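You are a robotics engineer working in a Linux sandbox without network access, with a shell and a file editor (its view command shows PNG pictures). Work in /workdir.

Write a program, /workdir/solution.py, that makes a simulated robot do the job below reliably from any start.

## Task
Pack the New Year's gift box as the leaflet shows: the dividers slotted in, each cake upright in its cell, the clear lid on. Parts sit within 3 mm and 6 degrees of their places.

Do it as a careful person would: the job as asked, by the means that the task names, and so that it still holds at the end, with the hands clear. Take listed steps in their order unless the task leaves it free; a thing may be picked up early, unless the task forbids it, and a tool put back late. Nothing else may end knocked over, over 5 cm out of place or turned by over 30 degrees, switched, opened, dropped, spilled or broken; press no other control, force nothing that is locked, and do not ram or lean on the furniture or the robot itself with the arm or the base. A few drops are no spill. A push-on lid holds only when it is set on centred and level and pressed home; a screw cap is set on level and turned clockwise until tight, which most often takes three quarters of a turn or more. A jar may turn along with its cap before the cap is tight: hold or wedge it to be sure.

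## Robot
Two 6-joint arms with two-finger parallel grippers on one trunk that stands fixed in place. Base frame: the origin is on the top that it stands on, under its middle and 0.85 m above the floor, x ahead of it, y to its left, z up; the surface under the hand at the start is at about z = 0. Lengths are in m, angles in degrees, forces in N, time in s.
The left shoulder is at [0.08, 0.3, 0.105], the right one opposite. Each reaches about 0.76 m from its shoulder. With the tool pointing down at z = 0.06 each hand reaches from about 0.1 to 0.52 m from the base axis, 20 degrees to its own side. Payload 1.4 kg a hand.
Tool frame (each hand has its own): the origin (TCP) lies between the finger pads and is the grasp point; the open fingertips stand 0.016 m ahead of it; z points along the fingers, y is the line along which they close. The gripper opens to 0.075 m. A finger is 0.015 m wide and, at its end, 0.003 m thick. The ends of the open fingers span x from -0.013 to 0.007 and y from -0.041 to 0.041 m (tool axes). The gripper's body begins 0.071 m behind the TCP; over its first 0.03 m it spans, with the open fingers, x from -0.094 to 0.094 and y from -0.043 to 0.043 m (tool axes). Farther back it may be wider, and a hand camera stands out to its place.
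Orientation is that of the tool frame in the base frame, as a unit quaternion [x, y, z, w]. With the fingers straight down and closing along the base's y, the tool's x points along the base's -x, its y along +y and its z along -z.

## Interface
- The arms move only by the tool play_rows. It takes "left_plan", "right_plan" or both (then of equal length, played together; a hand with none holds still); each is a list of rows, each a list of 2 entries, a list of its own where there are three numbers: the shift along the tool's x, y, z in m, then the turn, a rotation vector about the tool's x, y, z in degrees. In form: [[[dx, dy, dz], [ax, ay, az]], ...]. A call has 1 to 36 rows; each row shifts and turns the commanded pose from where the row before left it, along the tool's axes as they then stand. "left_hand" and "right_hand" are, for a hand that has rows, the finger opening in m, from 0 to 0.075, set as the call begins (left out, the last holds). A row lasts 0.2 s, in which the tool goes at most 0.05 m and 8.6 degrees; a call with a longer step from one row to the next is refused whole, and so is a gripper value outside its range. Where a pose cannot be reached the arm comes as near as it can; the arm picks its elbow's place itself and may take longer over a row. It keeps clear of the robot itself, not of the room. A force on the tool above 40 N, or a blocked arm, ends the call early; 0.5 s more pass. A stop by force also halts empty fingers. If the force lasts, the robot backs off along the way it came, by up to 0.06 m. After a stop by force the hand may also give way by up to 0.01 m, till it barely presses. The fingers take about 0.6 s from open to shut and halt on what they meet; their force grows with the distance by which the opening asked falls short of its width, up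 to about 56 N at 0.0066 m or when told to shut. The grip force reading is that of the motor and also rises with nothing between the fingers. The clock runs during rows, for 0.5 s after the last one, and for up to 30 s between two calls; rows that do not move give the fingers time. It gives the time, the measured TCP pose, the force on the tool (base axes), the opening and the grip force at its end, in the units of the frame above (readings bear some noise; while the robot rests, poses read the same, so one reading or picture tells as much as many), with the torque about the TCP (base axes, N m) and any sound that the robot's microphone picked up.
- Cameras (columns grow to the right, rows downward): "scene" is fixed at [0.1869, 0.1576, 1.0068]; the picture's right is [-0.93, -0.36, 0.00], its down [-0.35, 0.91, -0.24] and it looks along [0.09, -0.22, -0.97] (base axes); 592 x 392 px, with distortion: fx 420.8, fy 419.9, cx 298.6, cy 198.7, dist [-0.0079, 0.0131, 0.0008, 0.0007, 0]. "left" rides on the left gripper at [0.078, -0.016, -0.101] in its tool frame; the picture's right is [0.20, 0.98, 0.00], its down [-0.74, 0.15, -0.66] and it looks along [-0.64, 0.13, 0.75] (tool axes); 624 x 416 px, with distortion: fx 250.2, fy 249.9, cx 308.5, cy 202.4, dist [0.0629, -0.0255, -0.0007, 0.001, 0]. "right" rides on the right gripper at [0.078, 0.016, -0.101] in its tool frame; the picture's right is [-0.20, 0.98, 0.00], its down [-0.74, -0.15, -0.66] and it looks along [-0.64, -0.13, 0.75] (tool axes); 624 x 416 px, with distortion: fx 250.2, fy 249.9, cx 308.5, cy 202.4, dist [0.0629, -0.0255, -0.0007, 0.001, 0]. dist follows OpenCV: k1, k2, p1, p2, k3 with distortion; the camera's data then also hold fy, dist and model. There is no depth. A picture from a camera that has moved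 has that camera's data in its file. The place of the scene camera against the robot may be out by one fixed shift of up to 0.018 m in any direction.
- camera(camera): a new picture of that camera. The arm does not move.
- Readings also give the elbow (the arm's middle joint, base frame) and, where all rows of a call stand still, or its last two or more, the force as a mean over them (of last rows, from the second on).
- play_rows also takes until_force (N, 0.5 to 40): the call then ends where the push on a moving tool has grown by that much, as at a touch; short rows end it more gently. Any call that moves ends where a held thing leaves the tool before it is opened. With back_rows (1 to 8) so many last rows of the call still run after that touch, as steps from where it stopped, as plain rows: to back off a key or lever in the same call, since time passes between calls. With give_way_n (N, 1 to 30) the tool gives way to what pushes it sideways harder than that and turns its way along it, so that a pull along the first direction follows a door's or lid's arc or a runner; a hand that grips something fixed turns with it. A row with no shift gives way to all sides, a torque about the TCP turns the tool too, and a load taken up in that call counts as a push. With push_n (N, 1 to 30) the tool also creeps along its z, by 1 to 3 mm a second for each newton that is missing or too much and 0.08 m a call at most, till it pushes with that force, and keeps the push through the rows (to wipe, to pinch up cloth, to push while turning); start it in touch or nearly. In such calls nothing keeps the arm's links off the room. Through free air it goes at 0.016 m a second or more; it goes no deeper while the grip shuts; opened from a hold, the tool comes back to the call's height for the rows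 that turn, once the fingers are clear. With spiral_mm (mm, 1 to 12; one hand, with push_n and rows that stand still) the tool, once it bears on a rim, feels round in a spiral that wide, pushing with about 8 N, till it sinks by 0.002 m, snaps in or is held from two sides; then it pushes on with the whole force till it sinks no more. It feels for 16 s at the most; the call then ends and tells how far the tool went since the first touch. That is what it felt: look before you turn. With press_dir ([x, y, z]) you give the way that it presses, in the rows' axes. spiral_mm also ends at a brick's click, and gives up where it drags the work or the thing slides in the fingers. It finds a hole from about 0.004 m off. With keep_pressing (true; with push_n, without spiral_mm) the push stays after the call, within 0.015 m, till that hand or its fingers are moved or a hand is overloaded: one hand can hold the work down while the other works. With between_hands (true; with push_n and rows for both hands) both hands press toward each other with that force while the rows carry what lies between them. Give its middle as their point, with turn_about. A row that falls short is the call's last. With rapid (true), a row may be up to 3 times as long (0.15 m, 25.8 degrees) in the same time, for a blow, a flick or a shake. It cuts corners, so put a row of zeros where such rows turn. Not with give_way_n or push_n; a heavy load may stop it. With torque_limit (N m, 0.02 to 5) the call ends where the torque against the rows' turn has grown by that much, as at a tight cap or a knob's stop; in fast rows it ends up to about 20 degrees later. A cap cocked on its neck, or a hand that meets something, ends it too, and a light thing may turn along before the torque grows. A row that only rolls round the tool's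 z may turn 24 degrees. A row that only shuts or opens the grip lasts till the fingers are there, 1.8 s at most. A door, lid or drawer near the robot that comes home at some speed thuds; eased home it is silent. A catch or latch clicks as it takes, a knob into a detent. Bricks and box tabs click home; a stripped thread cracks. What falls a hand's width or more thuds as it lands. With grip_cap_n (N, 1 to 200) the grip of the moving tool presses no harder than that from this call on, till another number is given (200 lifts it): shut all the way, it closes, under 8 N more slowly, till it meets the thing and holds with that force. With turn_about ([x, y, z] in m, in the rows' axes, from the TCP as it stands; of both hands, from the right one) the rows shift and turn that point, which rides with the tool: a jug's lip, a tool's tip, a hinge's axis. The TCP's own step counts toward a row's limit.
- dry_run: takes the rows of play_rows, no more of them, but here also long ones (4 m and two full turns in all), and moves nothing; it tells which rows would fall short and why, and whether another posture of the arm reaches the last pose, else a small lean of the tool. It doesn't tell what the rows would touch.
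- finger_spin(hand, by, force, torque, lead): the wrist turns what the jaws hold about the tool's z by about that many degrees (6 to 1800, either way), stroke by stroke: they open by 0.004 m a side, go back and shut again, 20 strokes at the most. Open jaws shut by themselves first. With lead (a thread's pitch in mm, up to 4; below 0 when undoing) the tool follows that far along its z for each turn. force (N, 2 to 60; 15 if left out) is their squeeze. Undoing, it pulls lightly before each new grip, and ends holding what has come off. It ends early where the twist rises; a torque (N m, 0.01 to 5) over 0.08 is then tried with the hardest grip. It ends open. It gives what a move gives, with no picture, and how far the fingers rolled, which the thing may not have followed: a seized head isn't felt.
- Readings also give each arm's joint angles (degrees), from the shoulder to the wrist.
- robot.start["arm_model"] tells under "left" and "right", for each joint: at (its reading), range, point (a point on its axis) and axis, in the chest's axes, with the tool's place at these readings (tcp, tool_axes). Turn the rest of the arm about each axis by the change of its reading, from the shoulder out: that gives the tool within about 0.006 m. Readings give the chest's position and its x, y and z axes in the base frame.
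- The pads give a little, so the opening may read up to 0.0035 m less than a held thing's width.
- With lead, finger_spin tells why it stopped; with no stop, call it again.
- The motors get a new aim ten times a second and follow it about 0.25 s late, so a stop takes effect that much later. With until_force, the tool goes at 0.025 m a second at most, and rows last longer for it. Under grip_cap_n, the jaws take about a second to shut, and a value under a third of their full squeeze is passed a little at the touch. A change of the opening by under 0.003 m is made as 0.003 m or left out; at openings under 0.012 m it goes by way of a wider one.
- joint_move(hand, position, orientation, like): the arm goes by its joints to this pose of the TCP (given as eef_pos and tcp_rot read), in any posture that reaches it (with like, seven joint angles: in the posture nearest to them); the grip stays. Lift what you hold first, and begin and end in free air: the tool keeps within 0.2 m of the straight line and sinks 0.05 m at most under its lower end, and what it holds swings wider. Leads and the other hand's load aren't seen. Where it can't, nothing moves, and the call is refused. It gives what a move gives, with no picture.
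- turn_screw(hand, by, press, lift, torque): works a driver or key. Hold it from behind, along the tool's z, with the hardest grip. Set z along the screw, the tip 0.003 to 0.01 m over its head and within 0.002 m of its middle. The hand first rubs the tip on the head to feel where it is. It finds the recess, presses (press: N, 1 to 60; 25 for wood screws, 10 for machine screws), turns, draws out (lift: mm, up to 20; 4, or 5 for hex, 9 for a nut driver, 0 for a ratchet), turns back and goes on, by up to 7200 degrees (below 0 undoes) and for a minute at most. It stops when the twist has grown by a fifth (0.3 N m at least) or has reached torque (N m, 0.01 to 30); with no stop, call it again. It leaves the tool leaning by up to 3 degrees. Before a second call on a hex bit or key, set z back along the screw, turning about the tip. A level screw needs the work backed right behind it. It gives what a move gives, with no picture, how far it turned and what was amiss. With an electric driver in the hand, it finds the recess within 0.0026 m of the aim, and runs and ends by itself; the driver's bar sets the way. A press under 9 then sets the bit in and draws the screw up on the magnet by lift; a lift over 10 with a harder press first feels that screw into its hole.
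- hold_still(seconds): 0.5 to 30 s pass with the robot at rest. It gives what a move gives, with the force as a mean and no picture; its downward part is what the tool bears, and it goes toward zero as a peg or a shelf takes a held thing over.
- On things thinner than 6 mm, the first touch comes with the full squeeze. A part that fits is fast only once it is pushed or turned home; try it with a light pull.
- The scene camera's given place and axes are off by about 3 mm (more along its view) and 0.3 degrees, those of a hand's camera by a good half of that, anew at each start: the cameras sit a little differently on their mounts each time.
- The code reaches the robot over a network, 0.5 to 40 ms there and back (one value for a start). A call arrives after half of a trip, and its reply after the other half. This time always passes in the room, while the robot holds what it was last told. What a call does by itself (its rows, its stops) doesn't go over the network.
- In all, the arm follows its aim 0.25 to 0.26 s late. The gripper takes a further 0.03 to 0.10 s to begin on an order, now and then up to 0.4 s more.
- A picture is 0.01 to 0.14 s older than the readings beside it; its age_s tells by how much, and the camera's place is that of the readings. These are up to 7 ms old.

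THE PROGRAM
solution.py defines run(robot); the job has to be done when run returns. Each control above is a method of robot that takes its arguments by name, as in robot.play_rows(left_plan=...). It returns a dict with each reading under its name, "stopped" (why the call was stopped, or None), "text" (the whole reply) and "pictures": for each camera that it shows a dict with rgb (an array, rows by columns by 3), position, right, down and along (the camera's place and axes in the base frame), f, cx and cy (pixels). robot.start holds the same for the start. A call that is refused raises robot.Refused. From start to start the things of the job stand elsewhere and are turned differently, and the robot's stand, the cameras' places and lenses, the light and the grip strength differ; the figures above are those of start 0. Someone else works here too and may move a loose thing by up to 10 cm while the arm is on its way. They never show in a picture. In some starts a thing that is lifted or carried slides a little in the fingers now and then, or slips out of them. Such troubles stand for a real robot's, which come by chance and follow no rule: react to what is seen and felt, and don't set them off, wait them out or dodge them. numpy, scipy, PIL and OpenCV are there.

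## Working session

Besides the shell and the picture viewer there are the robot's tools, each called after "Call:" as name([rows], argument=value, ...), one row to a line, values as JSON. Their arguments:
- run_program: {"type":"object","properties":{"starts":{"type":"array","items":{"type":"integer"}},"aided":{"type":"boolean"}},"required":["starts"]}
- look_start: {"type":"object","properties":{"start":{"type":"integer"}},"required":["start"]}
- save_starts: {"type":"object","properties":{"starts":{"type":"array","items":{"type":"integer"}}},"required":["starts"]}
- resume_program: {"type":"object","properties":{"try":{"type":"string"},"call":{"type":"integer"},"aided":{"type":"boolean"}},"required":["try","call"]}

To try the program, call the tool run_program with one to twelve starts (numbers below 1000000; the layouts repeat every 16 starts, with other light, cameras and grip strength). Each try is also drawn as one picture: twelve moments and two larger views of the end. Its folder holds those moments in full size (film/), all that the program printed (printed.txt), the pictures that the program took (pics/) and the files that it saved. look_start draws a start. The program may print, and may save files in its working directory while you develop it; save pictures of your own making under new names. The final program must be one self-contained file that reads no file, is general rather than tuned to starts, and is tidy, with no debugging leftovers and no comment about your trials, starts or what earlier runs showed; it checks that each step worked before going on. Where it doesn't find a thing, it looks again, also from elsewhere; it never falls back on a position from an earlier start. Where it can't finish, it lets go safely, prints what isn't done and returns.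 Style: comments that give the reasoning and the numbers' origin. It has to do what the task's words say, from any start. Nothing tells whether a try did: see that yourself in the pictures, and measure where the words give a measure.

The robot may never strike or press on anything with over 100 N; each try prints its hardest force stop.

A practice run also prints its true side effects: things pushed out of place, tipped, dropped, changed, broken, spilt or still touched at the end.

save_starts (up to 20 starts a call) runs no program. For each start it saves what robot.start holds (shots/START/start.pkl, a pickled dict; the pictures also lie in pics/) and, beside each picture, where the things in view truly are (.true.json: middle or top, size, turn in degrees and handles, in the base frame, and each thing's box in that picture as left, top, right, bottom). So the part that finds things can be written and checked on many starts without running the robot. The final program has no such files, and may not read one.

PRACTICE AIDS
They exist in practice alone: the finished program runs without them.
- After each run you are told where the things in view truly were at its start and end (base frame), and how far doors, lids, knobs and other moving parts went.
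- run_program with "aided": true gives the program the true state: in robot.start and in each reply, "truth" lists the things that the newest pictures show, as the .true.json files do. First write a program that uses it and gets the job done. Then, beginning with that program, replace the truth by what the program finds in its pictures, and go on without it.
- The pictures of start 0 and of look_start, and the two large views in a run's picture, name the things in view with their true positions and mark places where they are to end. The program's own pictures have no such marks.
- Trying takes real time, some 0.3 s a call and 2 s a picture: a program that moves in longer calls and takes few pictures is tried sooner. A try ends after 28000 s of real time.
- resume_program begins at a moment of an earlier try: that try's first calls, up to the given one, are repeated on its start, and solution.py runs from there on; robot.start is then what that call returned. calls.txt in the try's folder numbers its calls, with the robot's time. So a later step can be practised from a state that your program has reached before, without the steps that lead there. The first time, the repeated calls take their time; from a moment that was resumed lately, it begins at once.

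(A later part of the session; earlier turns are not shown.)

View /workdir/runs/003_start0/film.png

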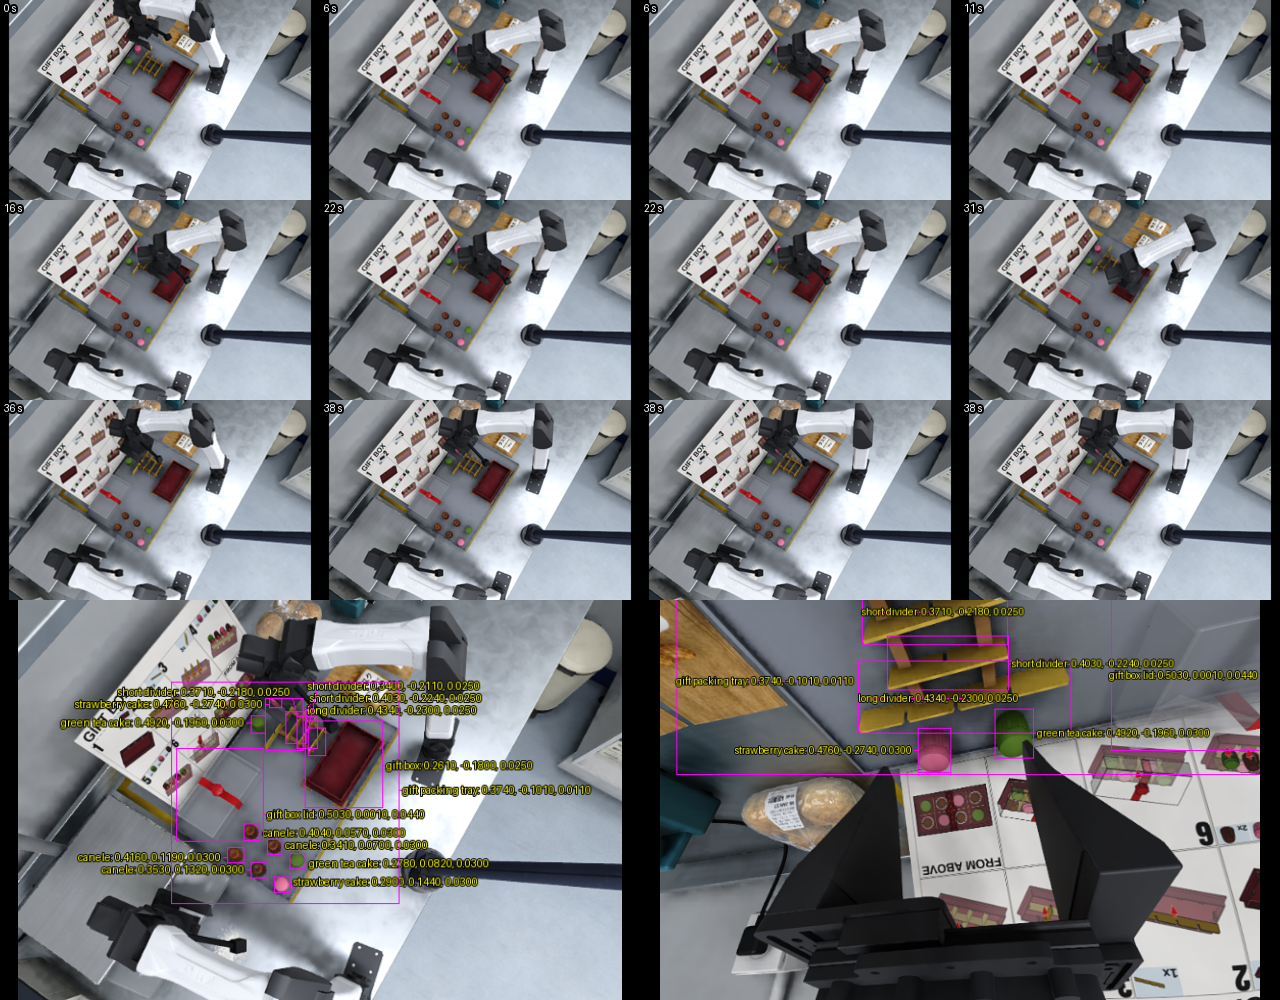

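```bash
cd /workdir; cat > mg.py <<'E'
import sys,cv2,numpy as np
def montage(ims,cols,out,scale=1,labels=None):
    ims=[cv2.resize(i,None,fx=scale,fy=scale,interpolation=cv2.INTER_CUBIC) if scale!=1 else i.copy() for i in ims]
    H=max(i.shape[0] for i in ims);W=max(i.shape[1] for i in ims)
    ims=[cv2.copyMakeBorder(i,0,H-i.shape[0],0,W-i.shape[1],0) for i in ims]
    if labels:
        for i,l in zip(ims,labels): cv2.putText(i,str(l),(4,H-8),0,0.6,(0,255,255),2)
    while len(ims)%cols: ims.append(np.zeros_like(ims[0]))
    cv2.imwrite(out,np.vstack([np.hstack(ims[r:r+cols]) for r in range(0,len(ims),cols)]))
if __name__=='__main__':
    cols=int(sys.argv[1]);sc=float(sys.argv[2]);fs=sys.argv[3:]
    montage([cv2.imread(f) for f in fs],cols,'/workdir/v/a.png',sc,[f.split('/')[-1][:-4] for f in fs])
E
python3 mg.py 3 1 runs/003_start0/pics/{004,007,010,041,043,046,048,050,053}_right.png
```

```text
(no output)
```

View /workdir/v/a.png

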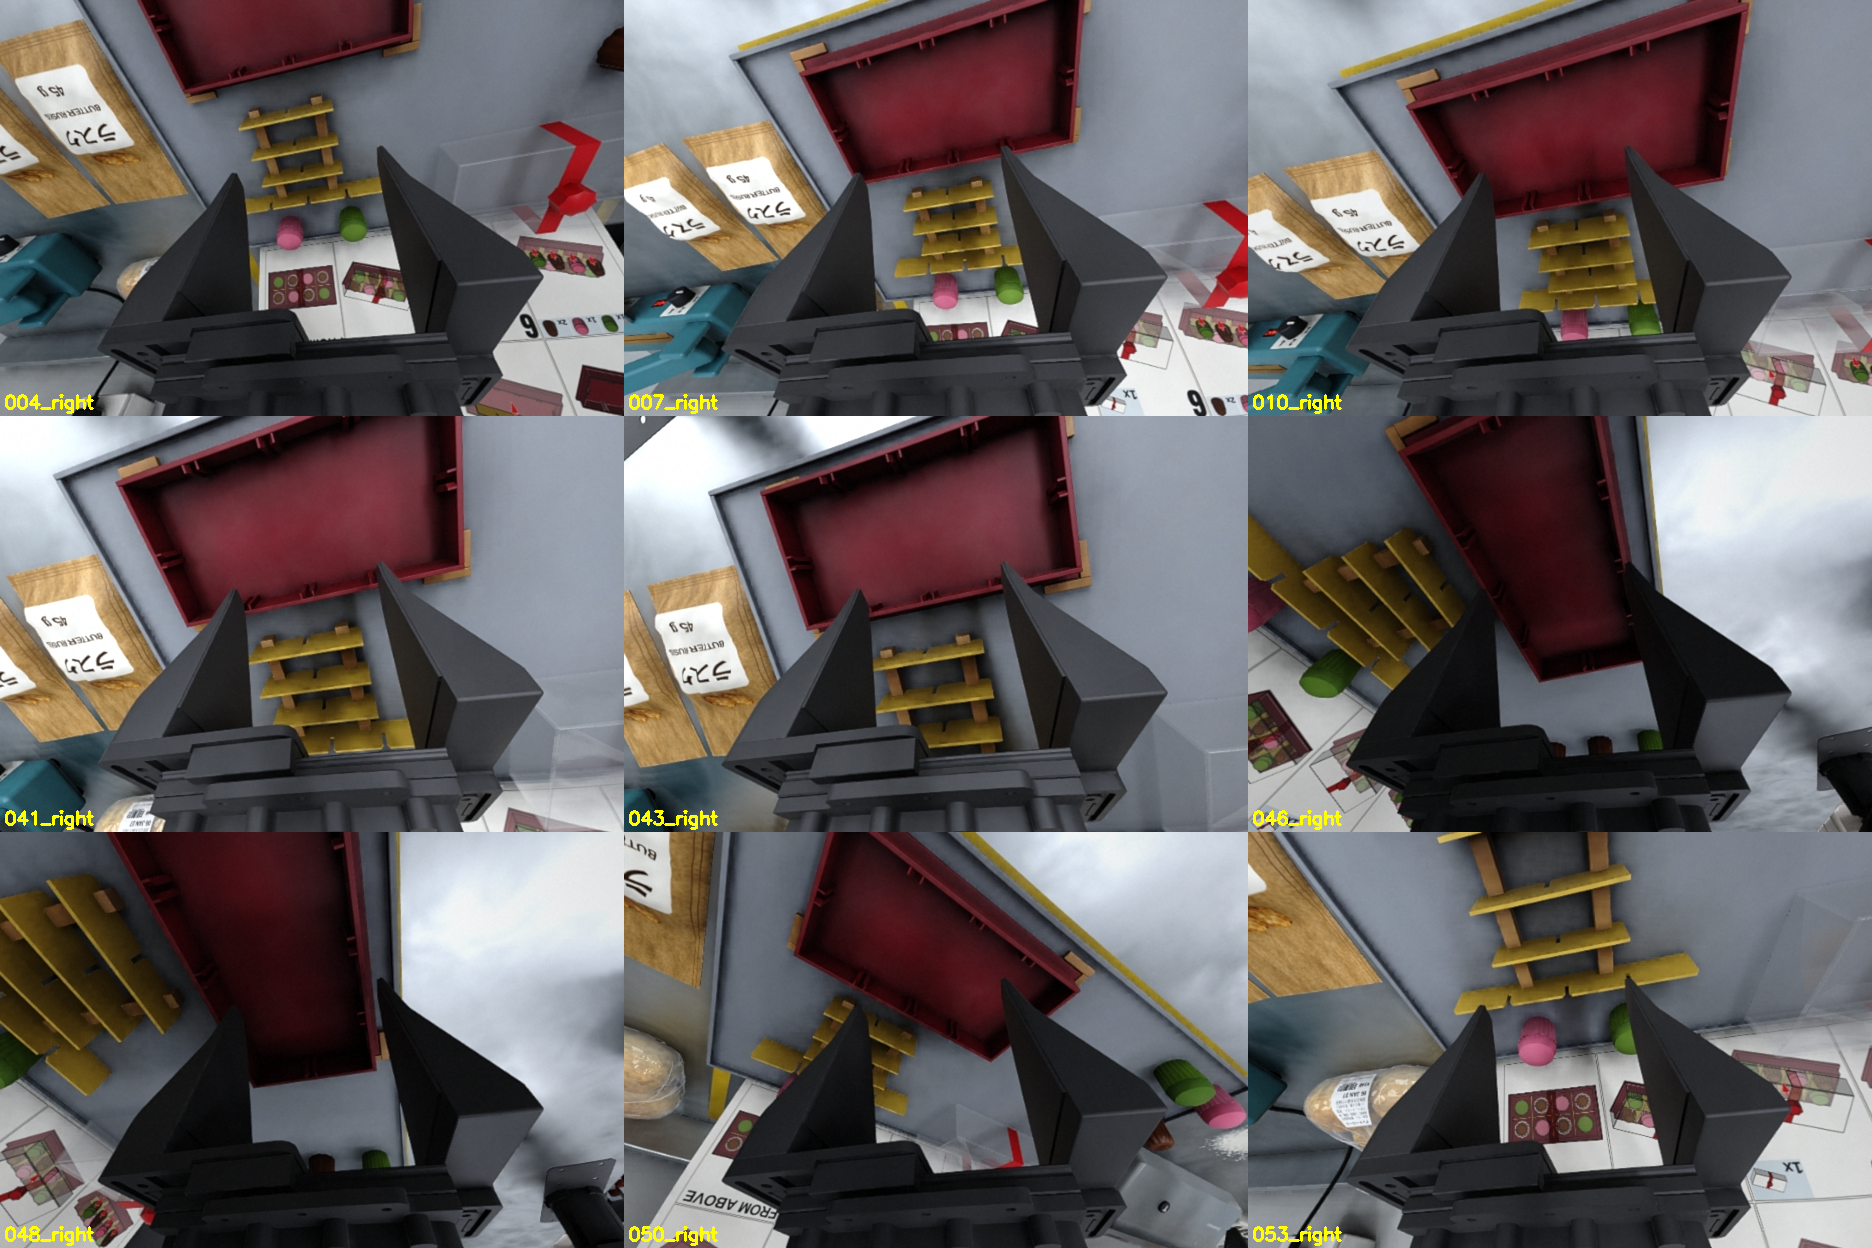

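```bash
cd /workdir; python3 - <<'E'
import cv2,numpy as np
def g(f,x0,y0,x1,y1,s,gam=0.6):
    im=cv2.imread(f)[y0:y1,x0:x1]
    im=((im/255.)**gam*255).astype(np.uint8)
    return cv2.resize(im,None,fx=s,fy=s,interpolation=cv2.INTER_CUBIC)
p='runs/003_start0/pics/'
cv2.imwrite('v/a.png',g(p+'010_right.png',130,0,530,330,4.5))
cv2.imwrite('v/b.png',g(p+'048_right.png',0,0,420,290,4.2,0.5))
E
```

```text
(no output)
```

View /workdir/v/a.png

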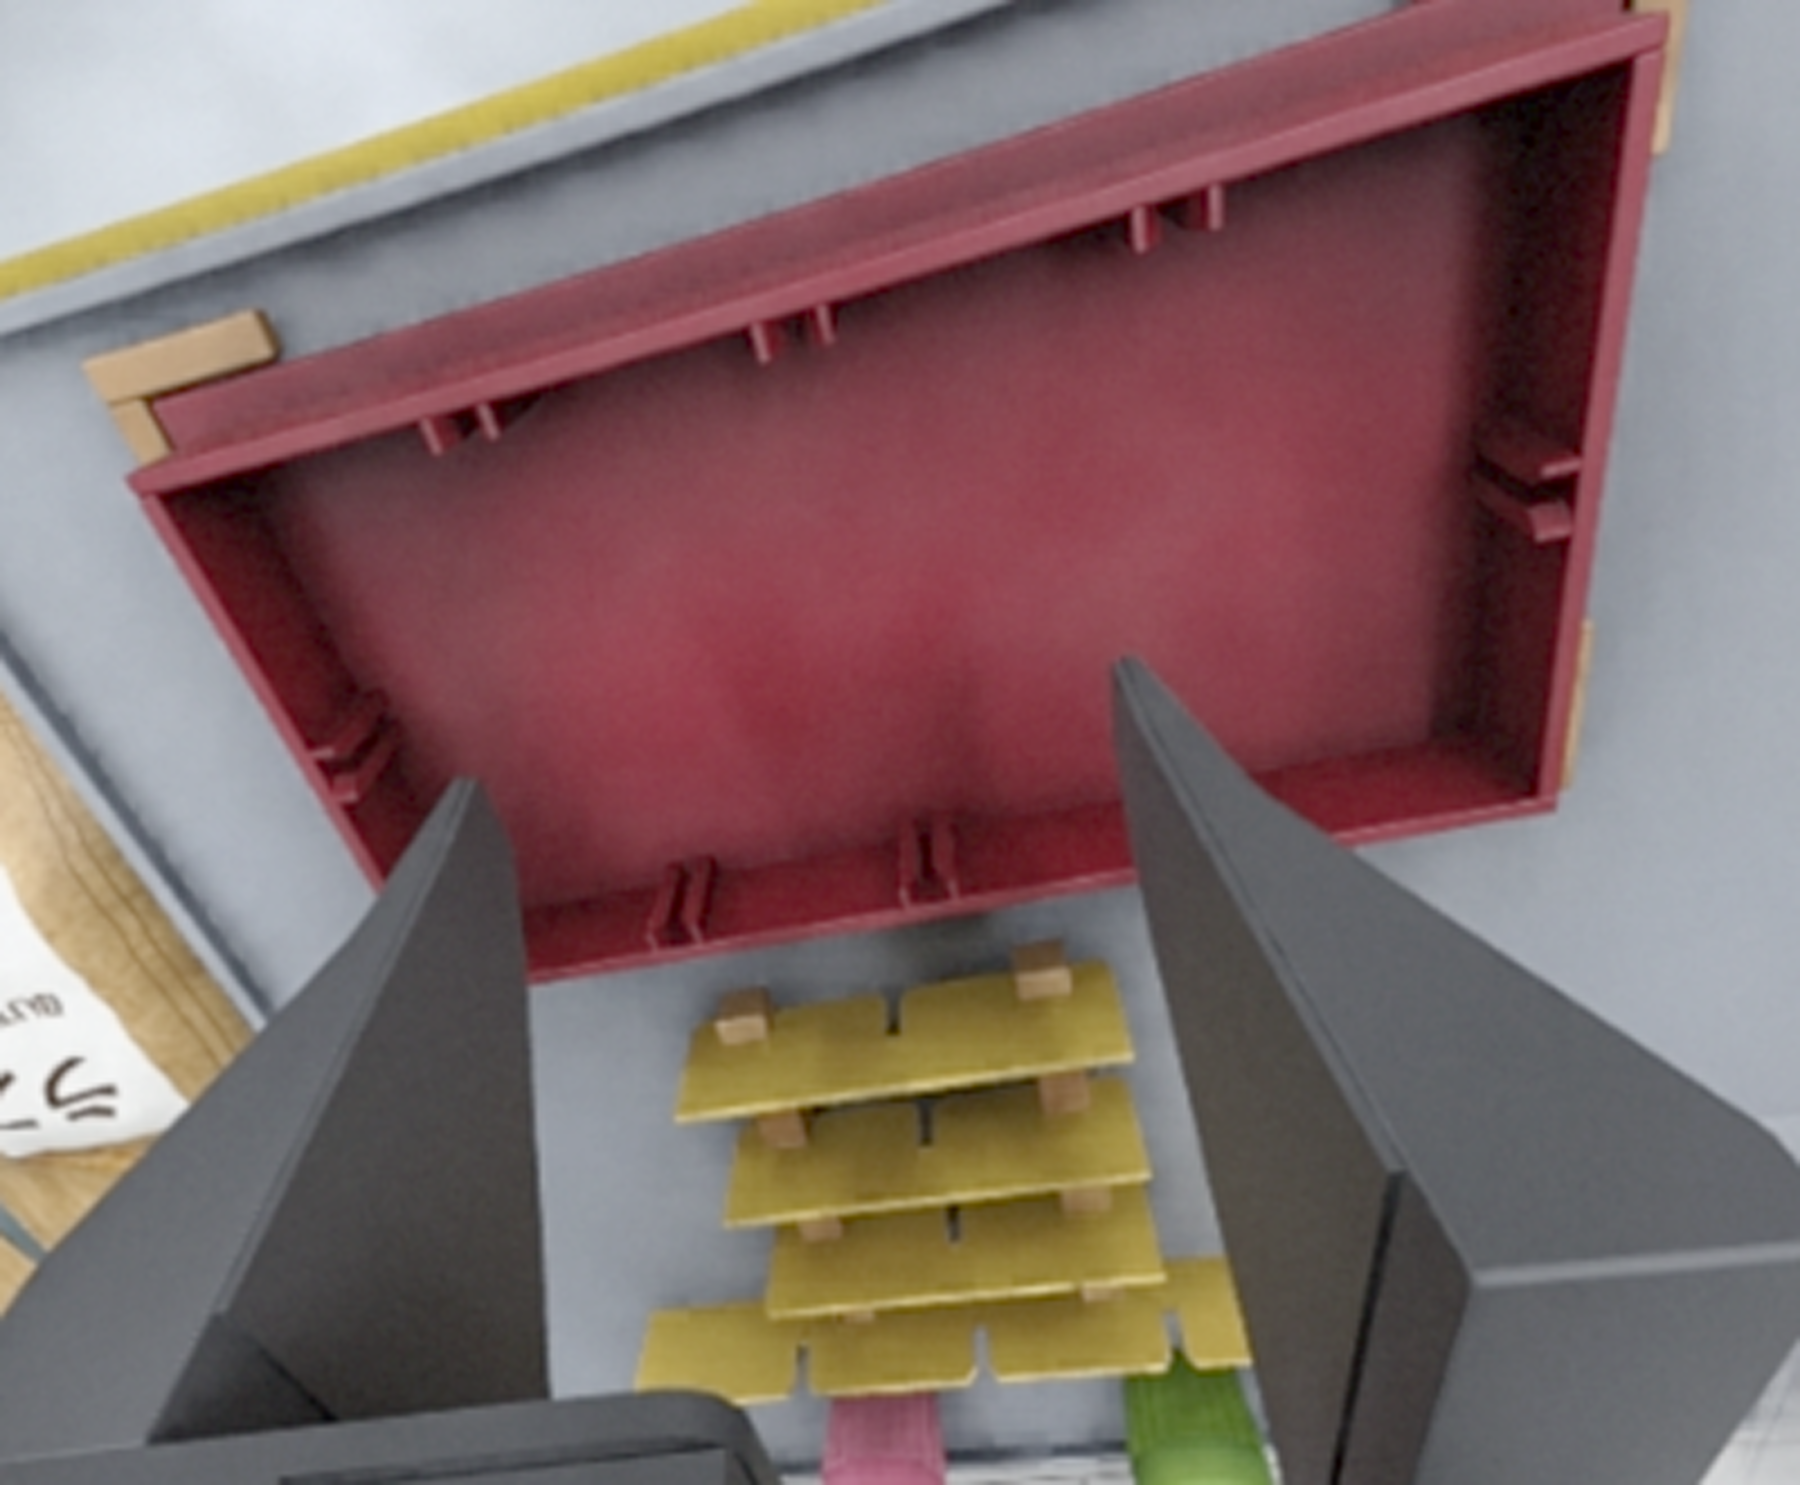

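View /workdir/v/b.png

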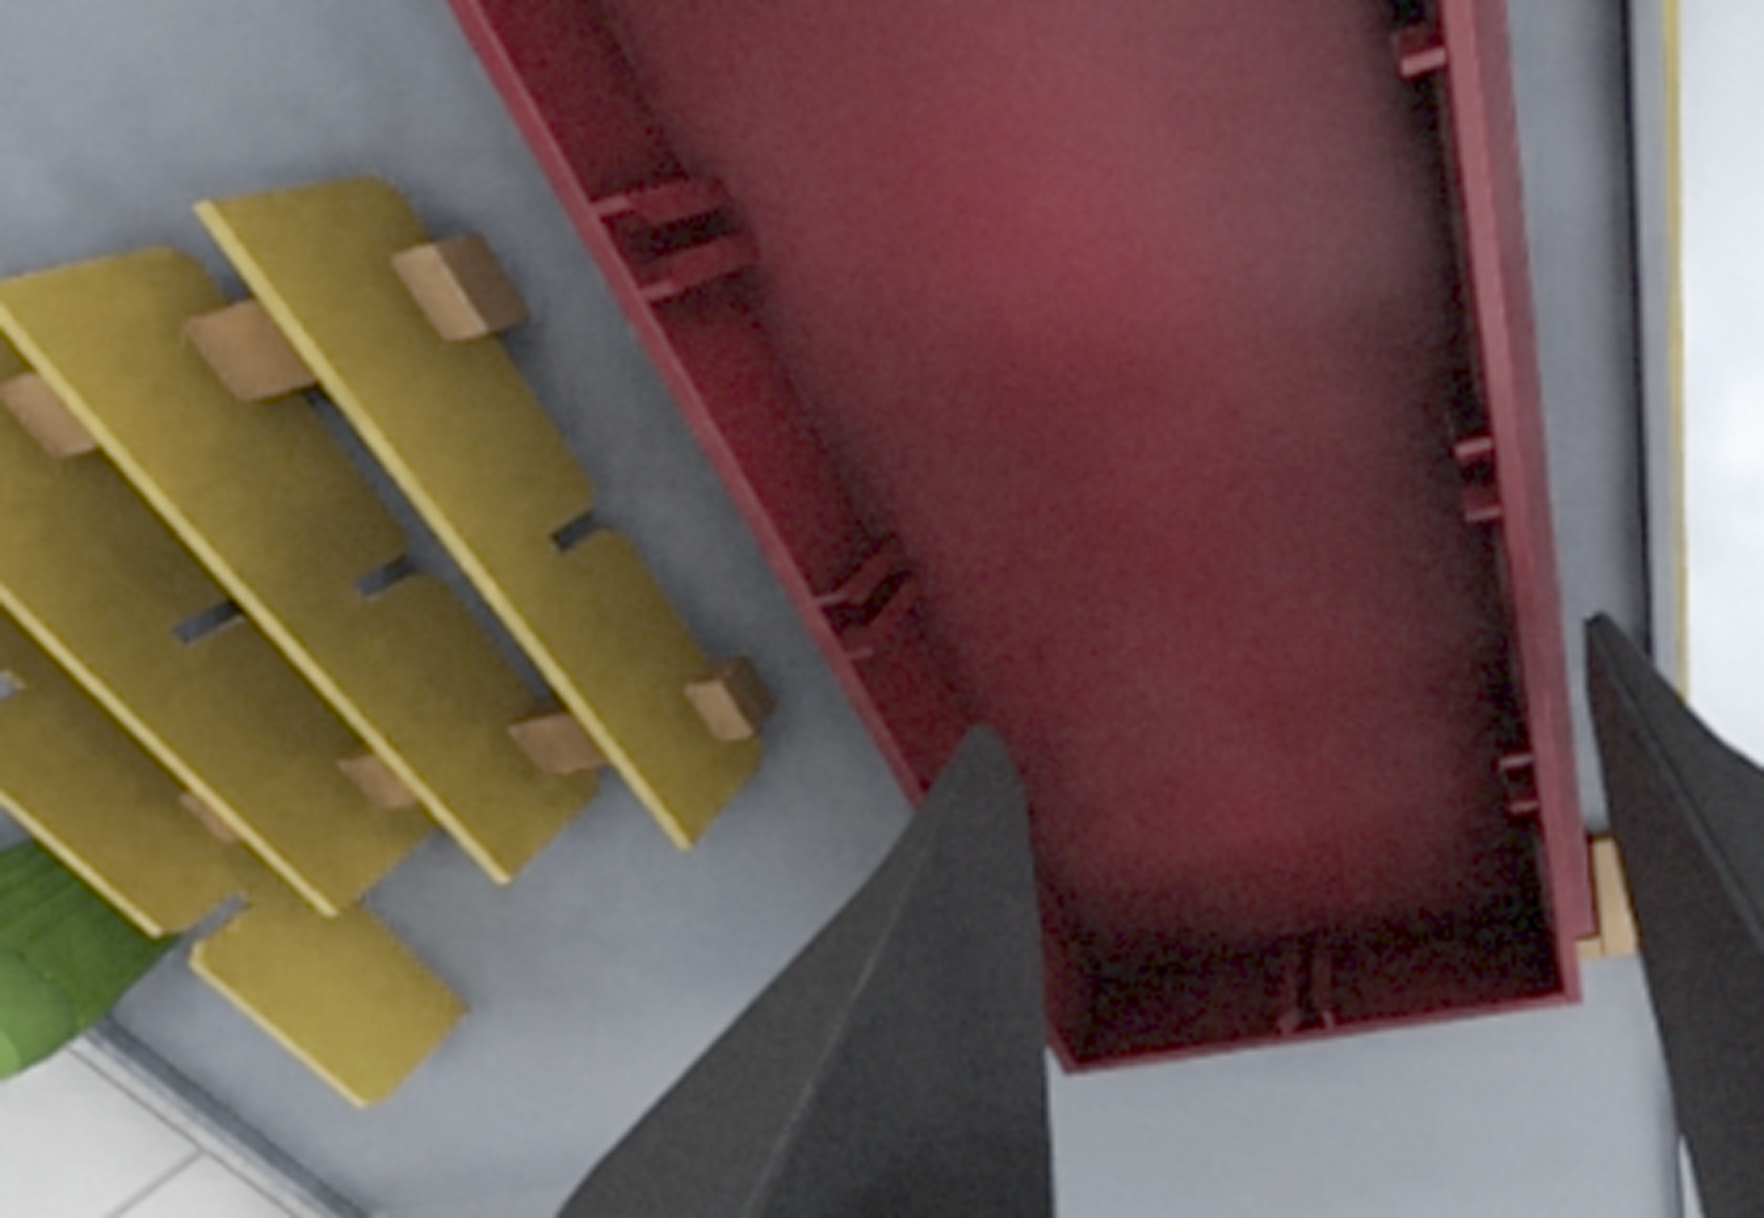

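```bash
cd /workdir; cat > t1.py <<'E'
import pickle,numpy as np
from scipy.spatial.transform import Rotation as Rot
np.set_printoptions(precision=4, suppress=True, linewidth=200)
log=pickle.load(open('runs/003_start0/log.pkl','rb'))
s=pickle.load(open('shots/0/start.pkl','rb'))
m=s['arm_model']['right']
def fk(m,q):
    T=np.eye(4)
    for a,p,d in zip(m['axis'],m['point'],np.array(q)-m['at']):
        if not any(a): continue
        R=Rot.from_rotvec(np.array(a)/np.linalg.norm(a)*np.radians(d)).as_matrix(); S=np.eye(4);S[:3,:3]=R;S[:3,3]=p-R@p; T=T@S
    M=np.eye(4);M[:3,:3]=np.array(m['tool_axes']).T;M[:3,3]=m['tcp']
    T=T@M;T[2,3]+=0.105;return T
for c,q,r in log[:-1]:
    T=fk(m,r['right_joint angles']); R=Rot.from_quat(r['right_tcp_rot']).as_matrix()
    p=q['pictures'][c]
    C=np.array([p['right'],p['down'],p['along']]).T
    print(1000*(T[:3,3]-r['right_eef_pos']),np.degrees(Rot.from_matrix(T[:3,:3]@R.T).as_rotvec()),'cam in tool',T[:3,:3].T@(p['position']-r['right_eef_pos']),(T[:3,:3].T@C).T.ravel(),p['age_s'])
print(log[0][1]['truth'])
for i in range(16):
    s=pickle.load(open(f'shots/{i}/start.pkl','rb'))
    for h in ['left','right']:
        m=s['arm_model'][h]; p=s['pictures'][h]
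        R=np.array(m['tool_axes']).T;C=np.array([p['right'],p['down'],p['along']]).T
        T0=fk(m,[0,0,0,90,0,90,0])
        if i<6: print(i,h,T0[:3,3],T0[:3,:3].ravel(),R.T@(p['position']-s[h+'_eef_pos']),(R.T@C).T.ravel(),p['f'],p['fy'],p['cx'],p['cy'],p['dist'])
E
python3 t1.py
```

```text
[-0.0877 -0.3539 -0.1613] [-0.0704  0.1088 -0.0298] cam in tool [ 0.0781  0.0154 -0.1   ] [-0.2041  0.9789  0.0002 -0.7386 -0.1539 -0.6564 -0.6424 -0.1342  0.7545] 0.108
[ 0.1088 -0.361   0.0892] [ 0.0315 -0.0145 -0.0631] cam in tool [ 0.0777  0.0154 -0.0997] [-0.2033  0.9791  0.0001 -0.7385 -0.1532 -0.6567 -0.6428 -0.1334  0.7543] 0.113
[0.0038 0.1991 0.1553] [-0.061  -0.0439 -0.0089] cam in tool [ 0.0778  0.0155 -0.1003] [-0.2031  0.9791  0.0005 -0.7391 -0.1529 -0.6559 -0.642  -0.1335  0.7548] 0.104
[-0.0385 -0.333   0.2743] [ 0.0702  0.0489 -0.0574] cam in tool [ 0.0779  0.0153 -0.1004] [-0.2022  0.9794  0.0012 -0.7385 -0.1516 -0.6571 -0.6432 -0.1336  0.7539] 0.128
[-0.3234 -0.0488  0.0502] [-0.0686  0.0802  0.0333] cam in tool [ 0.0779  0.0151 -0.1003] [-0.203   0.9791 -0.0011 -0.738  -0.1536 -0.6572 -0.6437 -0.1325  0.7538] 0.097
[ 0.0622 -0.0612  0.0507] [0.0501 0.0928 0.0698] cam in tool [ 0.0781  0.0152 -0.1003] [-0.2027  0.9792  0.0006 -0.7389 -0.1525 -0.6564 -0.6426 -0.1335  0.7545] 0.123
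[-0.2288  0.0834 -0.1179] [-0.0069  0.0988  0.0906] cam in tool [ 0.0774  0.0155 -0.1001] [-0.2032  0.9792  0.0006 -0.7384 -0.1527 -0.6569 -0.6431 -0.1339  0.754 ] 0.124
[-0.2037  0.1207 -0.2109] [0.0519 0.0472 0.0913] cam in tool [ 0.0781  0.0158 -0.1003] [-0.2061  0.9786  0.0012 -0.7387 -0.1546 -0.6561 -0.6418 -0.1361  0.7546] 0.097
[-0.0212  0.2705  0.2948] [-0.0432 -0.0162 -0.0083] cam in tool [ 0.0776  0.0157 -0.1002] [-0.2037  0.9791  0.0007 -0.7387 -0.1532 -0.6564 -0.6425 -0.1341  0.7544] 0.126
[-0.0193  0.1216  0.128 ] [-0.0361 -0.0923  0.0694] cam in tool [ 0.0778  0.0152 -0.1005] [-0.2033  0.9791  0.001  -0.7392 -0.1528 -0.6559 -0.642  -0.1341  0.7548] 0.127
[0.3468 0.3256 0.1212] [ 0.0449 -0.0037  0.0452] cam in tool [ 0.0776  0.0156 -0.1001] [-0.2043  0.9789  0.0015 -0.7375 -0.1528 -0.658  -0.6438 -0.1354  0.7531] 0.096
[{'name': 'long divider', 'centre': [0.434, -0.23, 0.025], 'size': [0.174, 0.002, 0.027], 'yaw': -101.0, 'tilt': 0, 'foot_top_z': [0.011, 0.038]}, {'name': 'short divider', 'centre': [0.403, -0.224, 0.025], 'size': [0.086, 0.002, 0.027], 'yaw': -101.0, 'tilt': 0, 'foot_top_z': [0.011, 0.038]}, {'name': 'short divider', 'centre': [0.371, -0.218, 0.025], 'size': [0.086, 0.002, 0.027], 'yaw': -101.0, 'tilt': 0, 'foot_top_z': [0.011, 0.038]}, {'name': 'short divider', 'centre': [0.34, -0.211, 0.025], 'size': [0.086, 0.002, 0.027], 'yaw': -101.0, 'tilt': 0, 'foot_top_z': [0.011, 0.038]}, {'name': 'green tea cake', 'centre': [0.278, 0.082, 0.03], 'size': [0.033, 0.033, 0.038], 'yaw': -11.0, 'tilt': 0, 'foot_top_z': [0.011, 0.049]}, {'name': 'canele', 'centre': [0.416, 0.119, 0.03], 'size': [0.033, 0.033, 0.038], 'yaw': -11.0, 'tilt': 0, 'foot_top_z': [0.011, 0.049]}, {'name': 'strawberry cake', 'centre': [0.476, -0.274, 0.03], 'size': [0.033, 0.033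, 0.038], 'yaw': -11.0, 'tilt': 0, 'foot_top_z': [0.011, 0.049]}, {'name': 'canele', 'centre': [0.353, 0.132, 0.03], 'size': [0.033, 0.033, 0.038], 'yaw': -11.0, 'tilt': 0, 'foot_top_z': [0.011, 0.049]}, {'name': 'canele', 'centre': [0.404, 0.057, 0.03], 'size': [0.033, 0.033, 0.038], 'yaw': -11.0, 'tilt': 0, 'foot_top_z': [0.011, 0.049]}, {'name': 'strawberry cake', 'centre': [0.29, 0.144, 0.03], 'size': [0.033, 0.033, 0.038], 'yaw': -11.0, 'tilt': 0, 'foot_top_z': [0.011, 0.049]}, {'name': 'canele', 'centre': [0.341, 0.07, 0.03], 'size': [0.033, 0.033, 0.038], 'yaw': -11.0, 'tilt': 0, 'foot_top_z': [0.011, 0.049]}, {'name': 'green tea cake', 'centre': [0.492, -0.196, 0.03], 'size': [0.033, 0.033, 0.038], 'yaw': -11.0, 'tilt': 0, 'foot_top_z': [0.011, 0.049]}, {'name': 'gift box lid', 'centre': [0.503, 0.001, 0.044], 'size': [0.191, 0.103, 0.066], 'yaw': -101.0, 'tilt': 0, 'foot_top_z': [0.011, 0.077]}, {'name': 'shop scale tare button', 'centre': [0.456, 0.25, 0.064], 'handles': [[0.455, 0.25, 0.066]], 'moves': 'slides', 'axis': [0.5, -0.1, -0.86], 'now': -0.0, 'shut_open': [0.0, 0.002]}, {'name': 'gift box', 'centre': [0.261, -0.18, 0.025], 'size': [0.193, 0.105, 0.027], 'yaw': -101.0, 'tilt': 0, 'foot_top_z': [0.011, 0.038]}, {'name': 'gift packing tray', 'centre': [0.374, -0.101, 0.011], 'size': [0.5, 0.33, 0.021], 'yaw': -101.0, 'tilt': 0, 'foot_top_z': [0.0, 0.021]}]
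0 left [0.5652 0.3    0.385 ] [ 0.0001 -0.0001  1.      0.0001  1.      0.0001 -1.      0.      0.0001] [ 0.0784 -0.0164 -0.101 ] [ 0.2028  0.9791  0.0003 -0.7388  0.153  -0.6564 -0.6428  0.1329  0.7544] 250.2 249.9 308.5 202.4 [ 0.0629 -0.0255 -0.0007  0.001   0.    ]
0 right [ 0.5653 -0.2999  0.3851] [-0.     -0.0002  1.     -0.0001  1.      0.0002 -1.     -0.     -0.0001] [ 0.0778  0.0155 -0.1002] [-0.2028  0.9792  0.001  -0.7392 -0.1524 -0.6562 -0.6423 -0.1337  0.7548] 250.2 249.9 308.5 202.4 [ 0.0629 -0.0255 -0.0007  0.001   0.    ]
1 left [0.5653 0.3    0.3849] [-0.0003 -0.      1.     -0.      1.      0.     -1.     -0.0001 -0.0002] [ 0.0786 -0.0163 -0.1013] [ 0.202   0.9794  0.     -0.7394  0.1524 -0.6557 -0.6423  0.1324  0.755 ] 250.2 249.9 308.5 202.4 [ 0.0629 -0.0255 -0.0007  0.001   0.    ]
1 right [ 0.5653 -0.2999  0.3851] [-0.     -0.0001  1.     -0.      1.      0.0001 -1.     -0.0001 -0.0001] [ 0.0778  0.0154 -0.1001] [-0.2042  0.9789  0.0004 -0.7391 -0.154  -0.6558 -0.6419 -0.1342  0.755 ] 250.2 249.9 308.5 202.4 [ 0.0629 -0.0255 -0.0007  0.001   0.    ]
2 left [0.5653 0.3    0.385 ] [-0.     -0.      1.      0.0001  1.      0.     -1.      0.0001 -0.    ] [ 0.0786 -0.016  -0.1012] [ 0.2024  0.9792 -0.0002 -0.7381  0.1524 -0.6573 -0.6437  0.1332  0.7536] 250.2 249.9 308.5 202.4 [ 0.0629 -0.0255 -0.0007  0.001   0.    ]
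2 right [ 0.5653 -0.2999  0.385 ] [ 0.     -0.0001  1.     -0.      1.      0.0001 -1.      0.     -0.0001] [ 0.0778  0.0153 -0.1003] [-0.2034  0.9791 -0.0004 -0.7378 -0.1535 -0.6573 -0.6435 -0.1333  0.7537] 250.2 249.9 308.5 202.4 [ 0.0629 -0.0255 -0.0007  0.001   0.    ]
3 left [0.5653 0.3    0.385 ] [ 0.0001  0.      1.0001 -0.      1.     -0.     -1.     -0.0001  0.0001] [ 0.0788 -0.016  -0.1012] [ 0.2028  0.9792  0.0009 -0.7384  0.1534 -0.6568 -0.6433  0.1325  0.7542] 250.2 249.9 308.5 202.4 [ 0.0629 -0.0255 -0.0007  0.001   0.    ]
3 right [ 0.5653 -0.3     0.3851] [ 0.0001 -0.      1.     -0.      1.      0.     -1.     -0.      0.0001] [ 0.0777  0.0155 -0.1002] [-0.2031  0.9792  0.001  -0.7385 -0.1526 -0.6569 -0.6431 -0.1341  0.754 ] 250.2 249.9 308.5 202.4 [ 0.0629 -0.0255 -0.0007  0.001   0.    ]
4 left [0.5652 0.3    0.385 ] [-0.     -0.0001  1.      0.0001  1.      0.0001 -1.      0.0001 -0.    ] [ 0.079  -0.0157 -0.1008] [ 0.2039  0.9789 -0.0004 -0.7382  0.1535 -0.6569 -0.643   0.1343  0.754 ] 250.2 249.9 308.5 202.4 [ 0.0629 -0.0255 -0.0007  0.001   0.    ]
4 right [ 0.5652 -0.2999  0.385 ] [-0.0001 -0.0001  1.      0.0001  1.      0.     -1.      0.0001 -0.0002] [ 0.0777  0.0152 -0.1   ] [-0.2018  0.9794 -0.0002 -0.7387 -0.1524 -0.6565 -0.643  -0.1324  0.7542] 250.2 249.9 308.5 202.4 [ 0.0629 -0.0255 -0.0007  0.001   0.    ]
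5 left [0.5652 0.3    0.385 ] [ 0.      0.      1.     -0.      1.     -0.0001 -1.     -0.      0.0001] [ 0.0785 -0.0161 -0.101 ] [ 0.2034  0.9791  0.0019 -0.7385  0.1547 -0.6563 -0.6429  0.1321  0.7546] 250.2 249.9 308.5 202.4 [ 0.0629 -0.0255 -0.0007  0.001   0.    ]
5 right [ 0.5653 -0.3001  0.385 ] [ 0.      0.0001  1.     -0.      1.     -0.0001 -1.      0.      0.0001] [ 0.0779  0.0154 -0.1001] [-0.2025  0.9792  0.002  -0.7386 -0.1513 -0.6569 -0.643  -0.1344  0.754 ] 250.2 249.9 308.5 202.4 [ 0.0629 -0.0255 -0.0007  0.001   0.    ]
```

```bash
mkdir -p /workdir/dev; cd /workdir; cat > dev/kin.py <<'E'
import numpy as np, pickle, time
from scipy.spatial.transform import Rotation as Rot
np.set_printoptions(precision=2, suppress=True, linewidth=200)
J6=[0,1,3,4,5,6]
def pose(r,h):
    T=np.eye(4); T[:3,:3]=Rot.from_quat(r[h+'_tcp_rot']).as_matrix(); T[:3,3]=r[h+'_eef_pos']; return T
class Kin:
    def __init__(s,start,h):
        m=start['arm_model'][h]
        s.ax=np.array(m['axis'])[J6]; s.ax/=np.linalg.norm(s.ax,axis=1)[:,None]
        s.pt=np.array(m['point'])[J6]+[0,0,0.105]; s.at=np.array(m['at'])[J6]; s.lim=np.array(m['range'])[J6]
        s.M=np.eye(4); s.M[:3,:3]=Rot.from_matrix(np.array(m['tool_axes']).T).as_matrix(); s.M[:3,3]=np.array(m['tcp'])+[0,0,0.105]
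    def fk(s,q,jac=False):
        T=np.eye(4);A=[];P=[]
        Rs=Rot.from_rotvec(s.ax*np.radians(np.array(q)-s.at)[:,None]).as_matrix()
        for a,p,R in zip(s.ax,s.pt,Rs):
            A.append(T[:3,:3]@a);P.append(T[:3,:3]@p+T[:3,3])
            S=np.eye(4);S[:3,:3]=R;S[:3,3]=p-R@p;T=T@S
        T=T@s.M
        if not jac: return T
        A=np.array(A);return T,np.vstack([np.cross(A,T[:3,3]-np.array(P)).T,A.T])
    def ik(s,T,q):
        q=np.array(q,float)
        for i in range(40):
            F,J=s.fk(q,True); e=np.r_[T[:3,3]-F[:3,3],Rot.from_matrix(T[:3,:3]@F[:3,:3].T).as_rotvec()]
            if np.abs(e).max()<1e-6: break
            d=np.degrees(np.linalg.solve(J.T@J+1e-6*np.eye(6),J.T@e)); q+=d/max(1,np.abs(d).max()/20)
        return q
def rows(A,B,step=0.04,ang=7,n=None):
    d=B[:3,3]-A[:3,3]; rv=Rot.from_matrix(A[:3,:3].T@B[:3,:3]).as_rotvec()
    n=n or int(max(1,np.ceil(np.linalg.norm(d)/step),np.ceil(np.degrees(np.linalg.norm(rv))/ang)))
    out=[];R=A[:3,:3]
    for i in range(n):
        out.append([(R.T@d/n).tolist(),np.degrees(rv/n).tolist()]); R=R@Rot.from_rotvec(rv/n).as_matrix()
    return out
def down(p,yaw=0,pitch=0,roll=0):
    T=np.eye(4); T[:3,3]=p
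    T[:3,:3]=Rot.from_euler('ZYX',[yaw,pitch,roll],degrees=True).as_matrix()@np.diag([-1.,1,-1]); return T
E
cat > dev/e2.py <<'E'
def run(robot):
    r=robot.start; log=[]; H=['right','left']
    K={h:Kin(r,h) for h in H}; q={h:K[h].at.copy() for h in H}; cmd={h:K[h].fk(q[h]) for h in H}
    tr=r['truth']; L=[x for x in tr if x['name']=='long divider'][0]; yaw=L['yaw']+90
    Rw=Rot.from_euler('z',yaw,degrees=True).as_matrix()
    def W(x,y,z): return np.array([*L['centre'][:2],0])+Rw@[x,y,z]
    def go(tag='',still=0,**kw):
        nonlocal r
        T={h:kw.pop(h) for h in H if h in kw}
        n=max(len(rows(cmd[h],T[h])) for h in T)
        r=robot.play_rows(**{h+'_plan':rows(cmd[h],T[h],n=n)+[[[0,0,0],[0,0,0]]]*still for h in T},**kw)
        for h in T:
            cmd[h]=T[h]; q[h]=K[h].ik(T[h],q[h]); qr=K[h].ik(pose(r,h),np.array(r[h+'_joint angles'])[J6])
            F,J=K[h].fk(qr,True)
            print(tag,h[0],'%.1f'%r['time'],'q',q[h].round(0),'lag',q[h]-qr,'tau',J.T@np.r_[r[h+'_contact_force'],r[h+'_torque']],r['stopped'] or '')
            log.append(('move',h,q[h].copy(),r))
        x=[l for l in r['text'].split('\n') if not l.startswith(('left_','right_','time','chest','right joints','left joints'))]
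        if x: print(x)
    def pic(*cs):
        for c in cs: log.append(('pic',c,robot.camera(camera=c),r))
    go(right=down(W(-0.17,0.016,0.12),yaw),left=down(W(-0.12,0.31,0.14),yaw),still=2); pic(*H,'scene')
    q0={h:q[h].copy() for h in H}
    for d in [2,4,2,0,-2,-4,-2,0]:
        go('sweep',still=1,**{h:K[h].fk(q0[h]+d*np.array([.5,.5,.5,1,1,1])) for h in H}); pic('right')
    go(right=down(W(-0.19,0.016,0.10),yaw,-15),left=down(W(-0.15,0.31,0.085),yaw),still=1); pic(*H)
    go(right=down(W(-0.19,0.016,0.10),yaw+45,0),left=down(W(-0.15,0.31,0.085),yaw-45),still=1); pic(*H)
    go(right=down(W(-0.179,0.0,0.10),yaw+90,0),left=down(W(-0.15,0.30,0.085),yaw-90),still=1); pic(*H)
    go(right=down(W(-0.179,-0.03,0.13),yaw+90,0),left=down(W(-0.04,0.25,0.12),yaw-45),still=1); pic(*H)
    go(right=down(W(-0.179,0.016,0.08),yaw+90,-15),left=down(W(0.0,0.24,0.12),yaw,-10),still=1); pic(*H)
    go(right=down(W(-0.06,0,0.09),yaw+90,0),left=down(W(-0.03,0.24,0.10),yaw,0),still=1); pic(*H)
    go(right=down(W(-0.06,0,0.12),yaw+45,0),left=down(W(0.02,0.24,0.11),yaw-60,-10),still=1); pic(*H)
    go(right=down(W(-0.10,0,0.12),yaw,0),left=down(W(-0.06,0.24,0.15),yaw-30,-10),still=1); pic(*H)
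    go(right=down(W(-0.17,0.016,0.13),yaw-45,0),left=down(W(-0.2,0.24,0.10),yaw,0),still=1); pic(*H)
    go(right=down(W(-0.17,0.016,0.08),yaw,0),left=down(W(-0.2,0.24,0.08),yaw,0),still=1); pic(*H)
    for o in [0.05,0.033,0.015,0.0]:
        go(right=cmd['right'],left=cmd['left'],right_hand=o,left_hand=o,still=2); pic(*H); print(r['right_opening'],r['right_grip_force'],r['left_opening'])
    print(robot.dry_run(right_plan=[[[0,0,0],[0,0,0]]])['text'])
    print(robot.dry_run(right_plan=[[[-0.4,0,0],[0,0,0]]]))
    T=down(W(-0.15,0.016,0.12),yaw)
    r=robot.joint_move(hand='right',position=T[:3,3].tolist(),orientation=Rot.from_matrix(T[:3,:3]).as_quat().tolist()); cmd['right']=T
    print(r['time'],r['text'][-200:])
    go('after jm',right=T,still=2)
    pickle.dump((robot.start,log),open('log.pkl','wb'))
E
cat dev/kin.py dev/e2.py > solution.py
```

```text
(no output)
```

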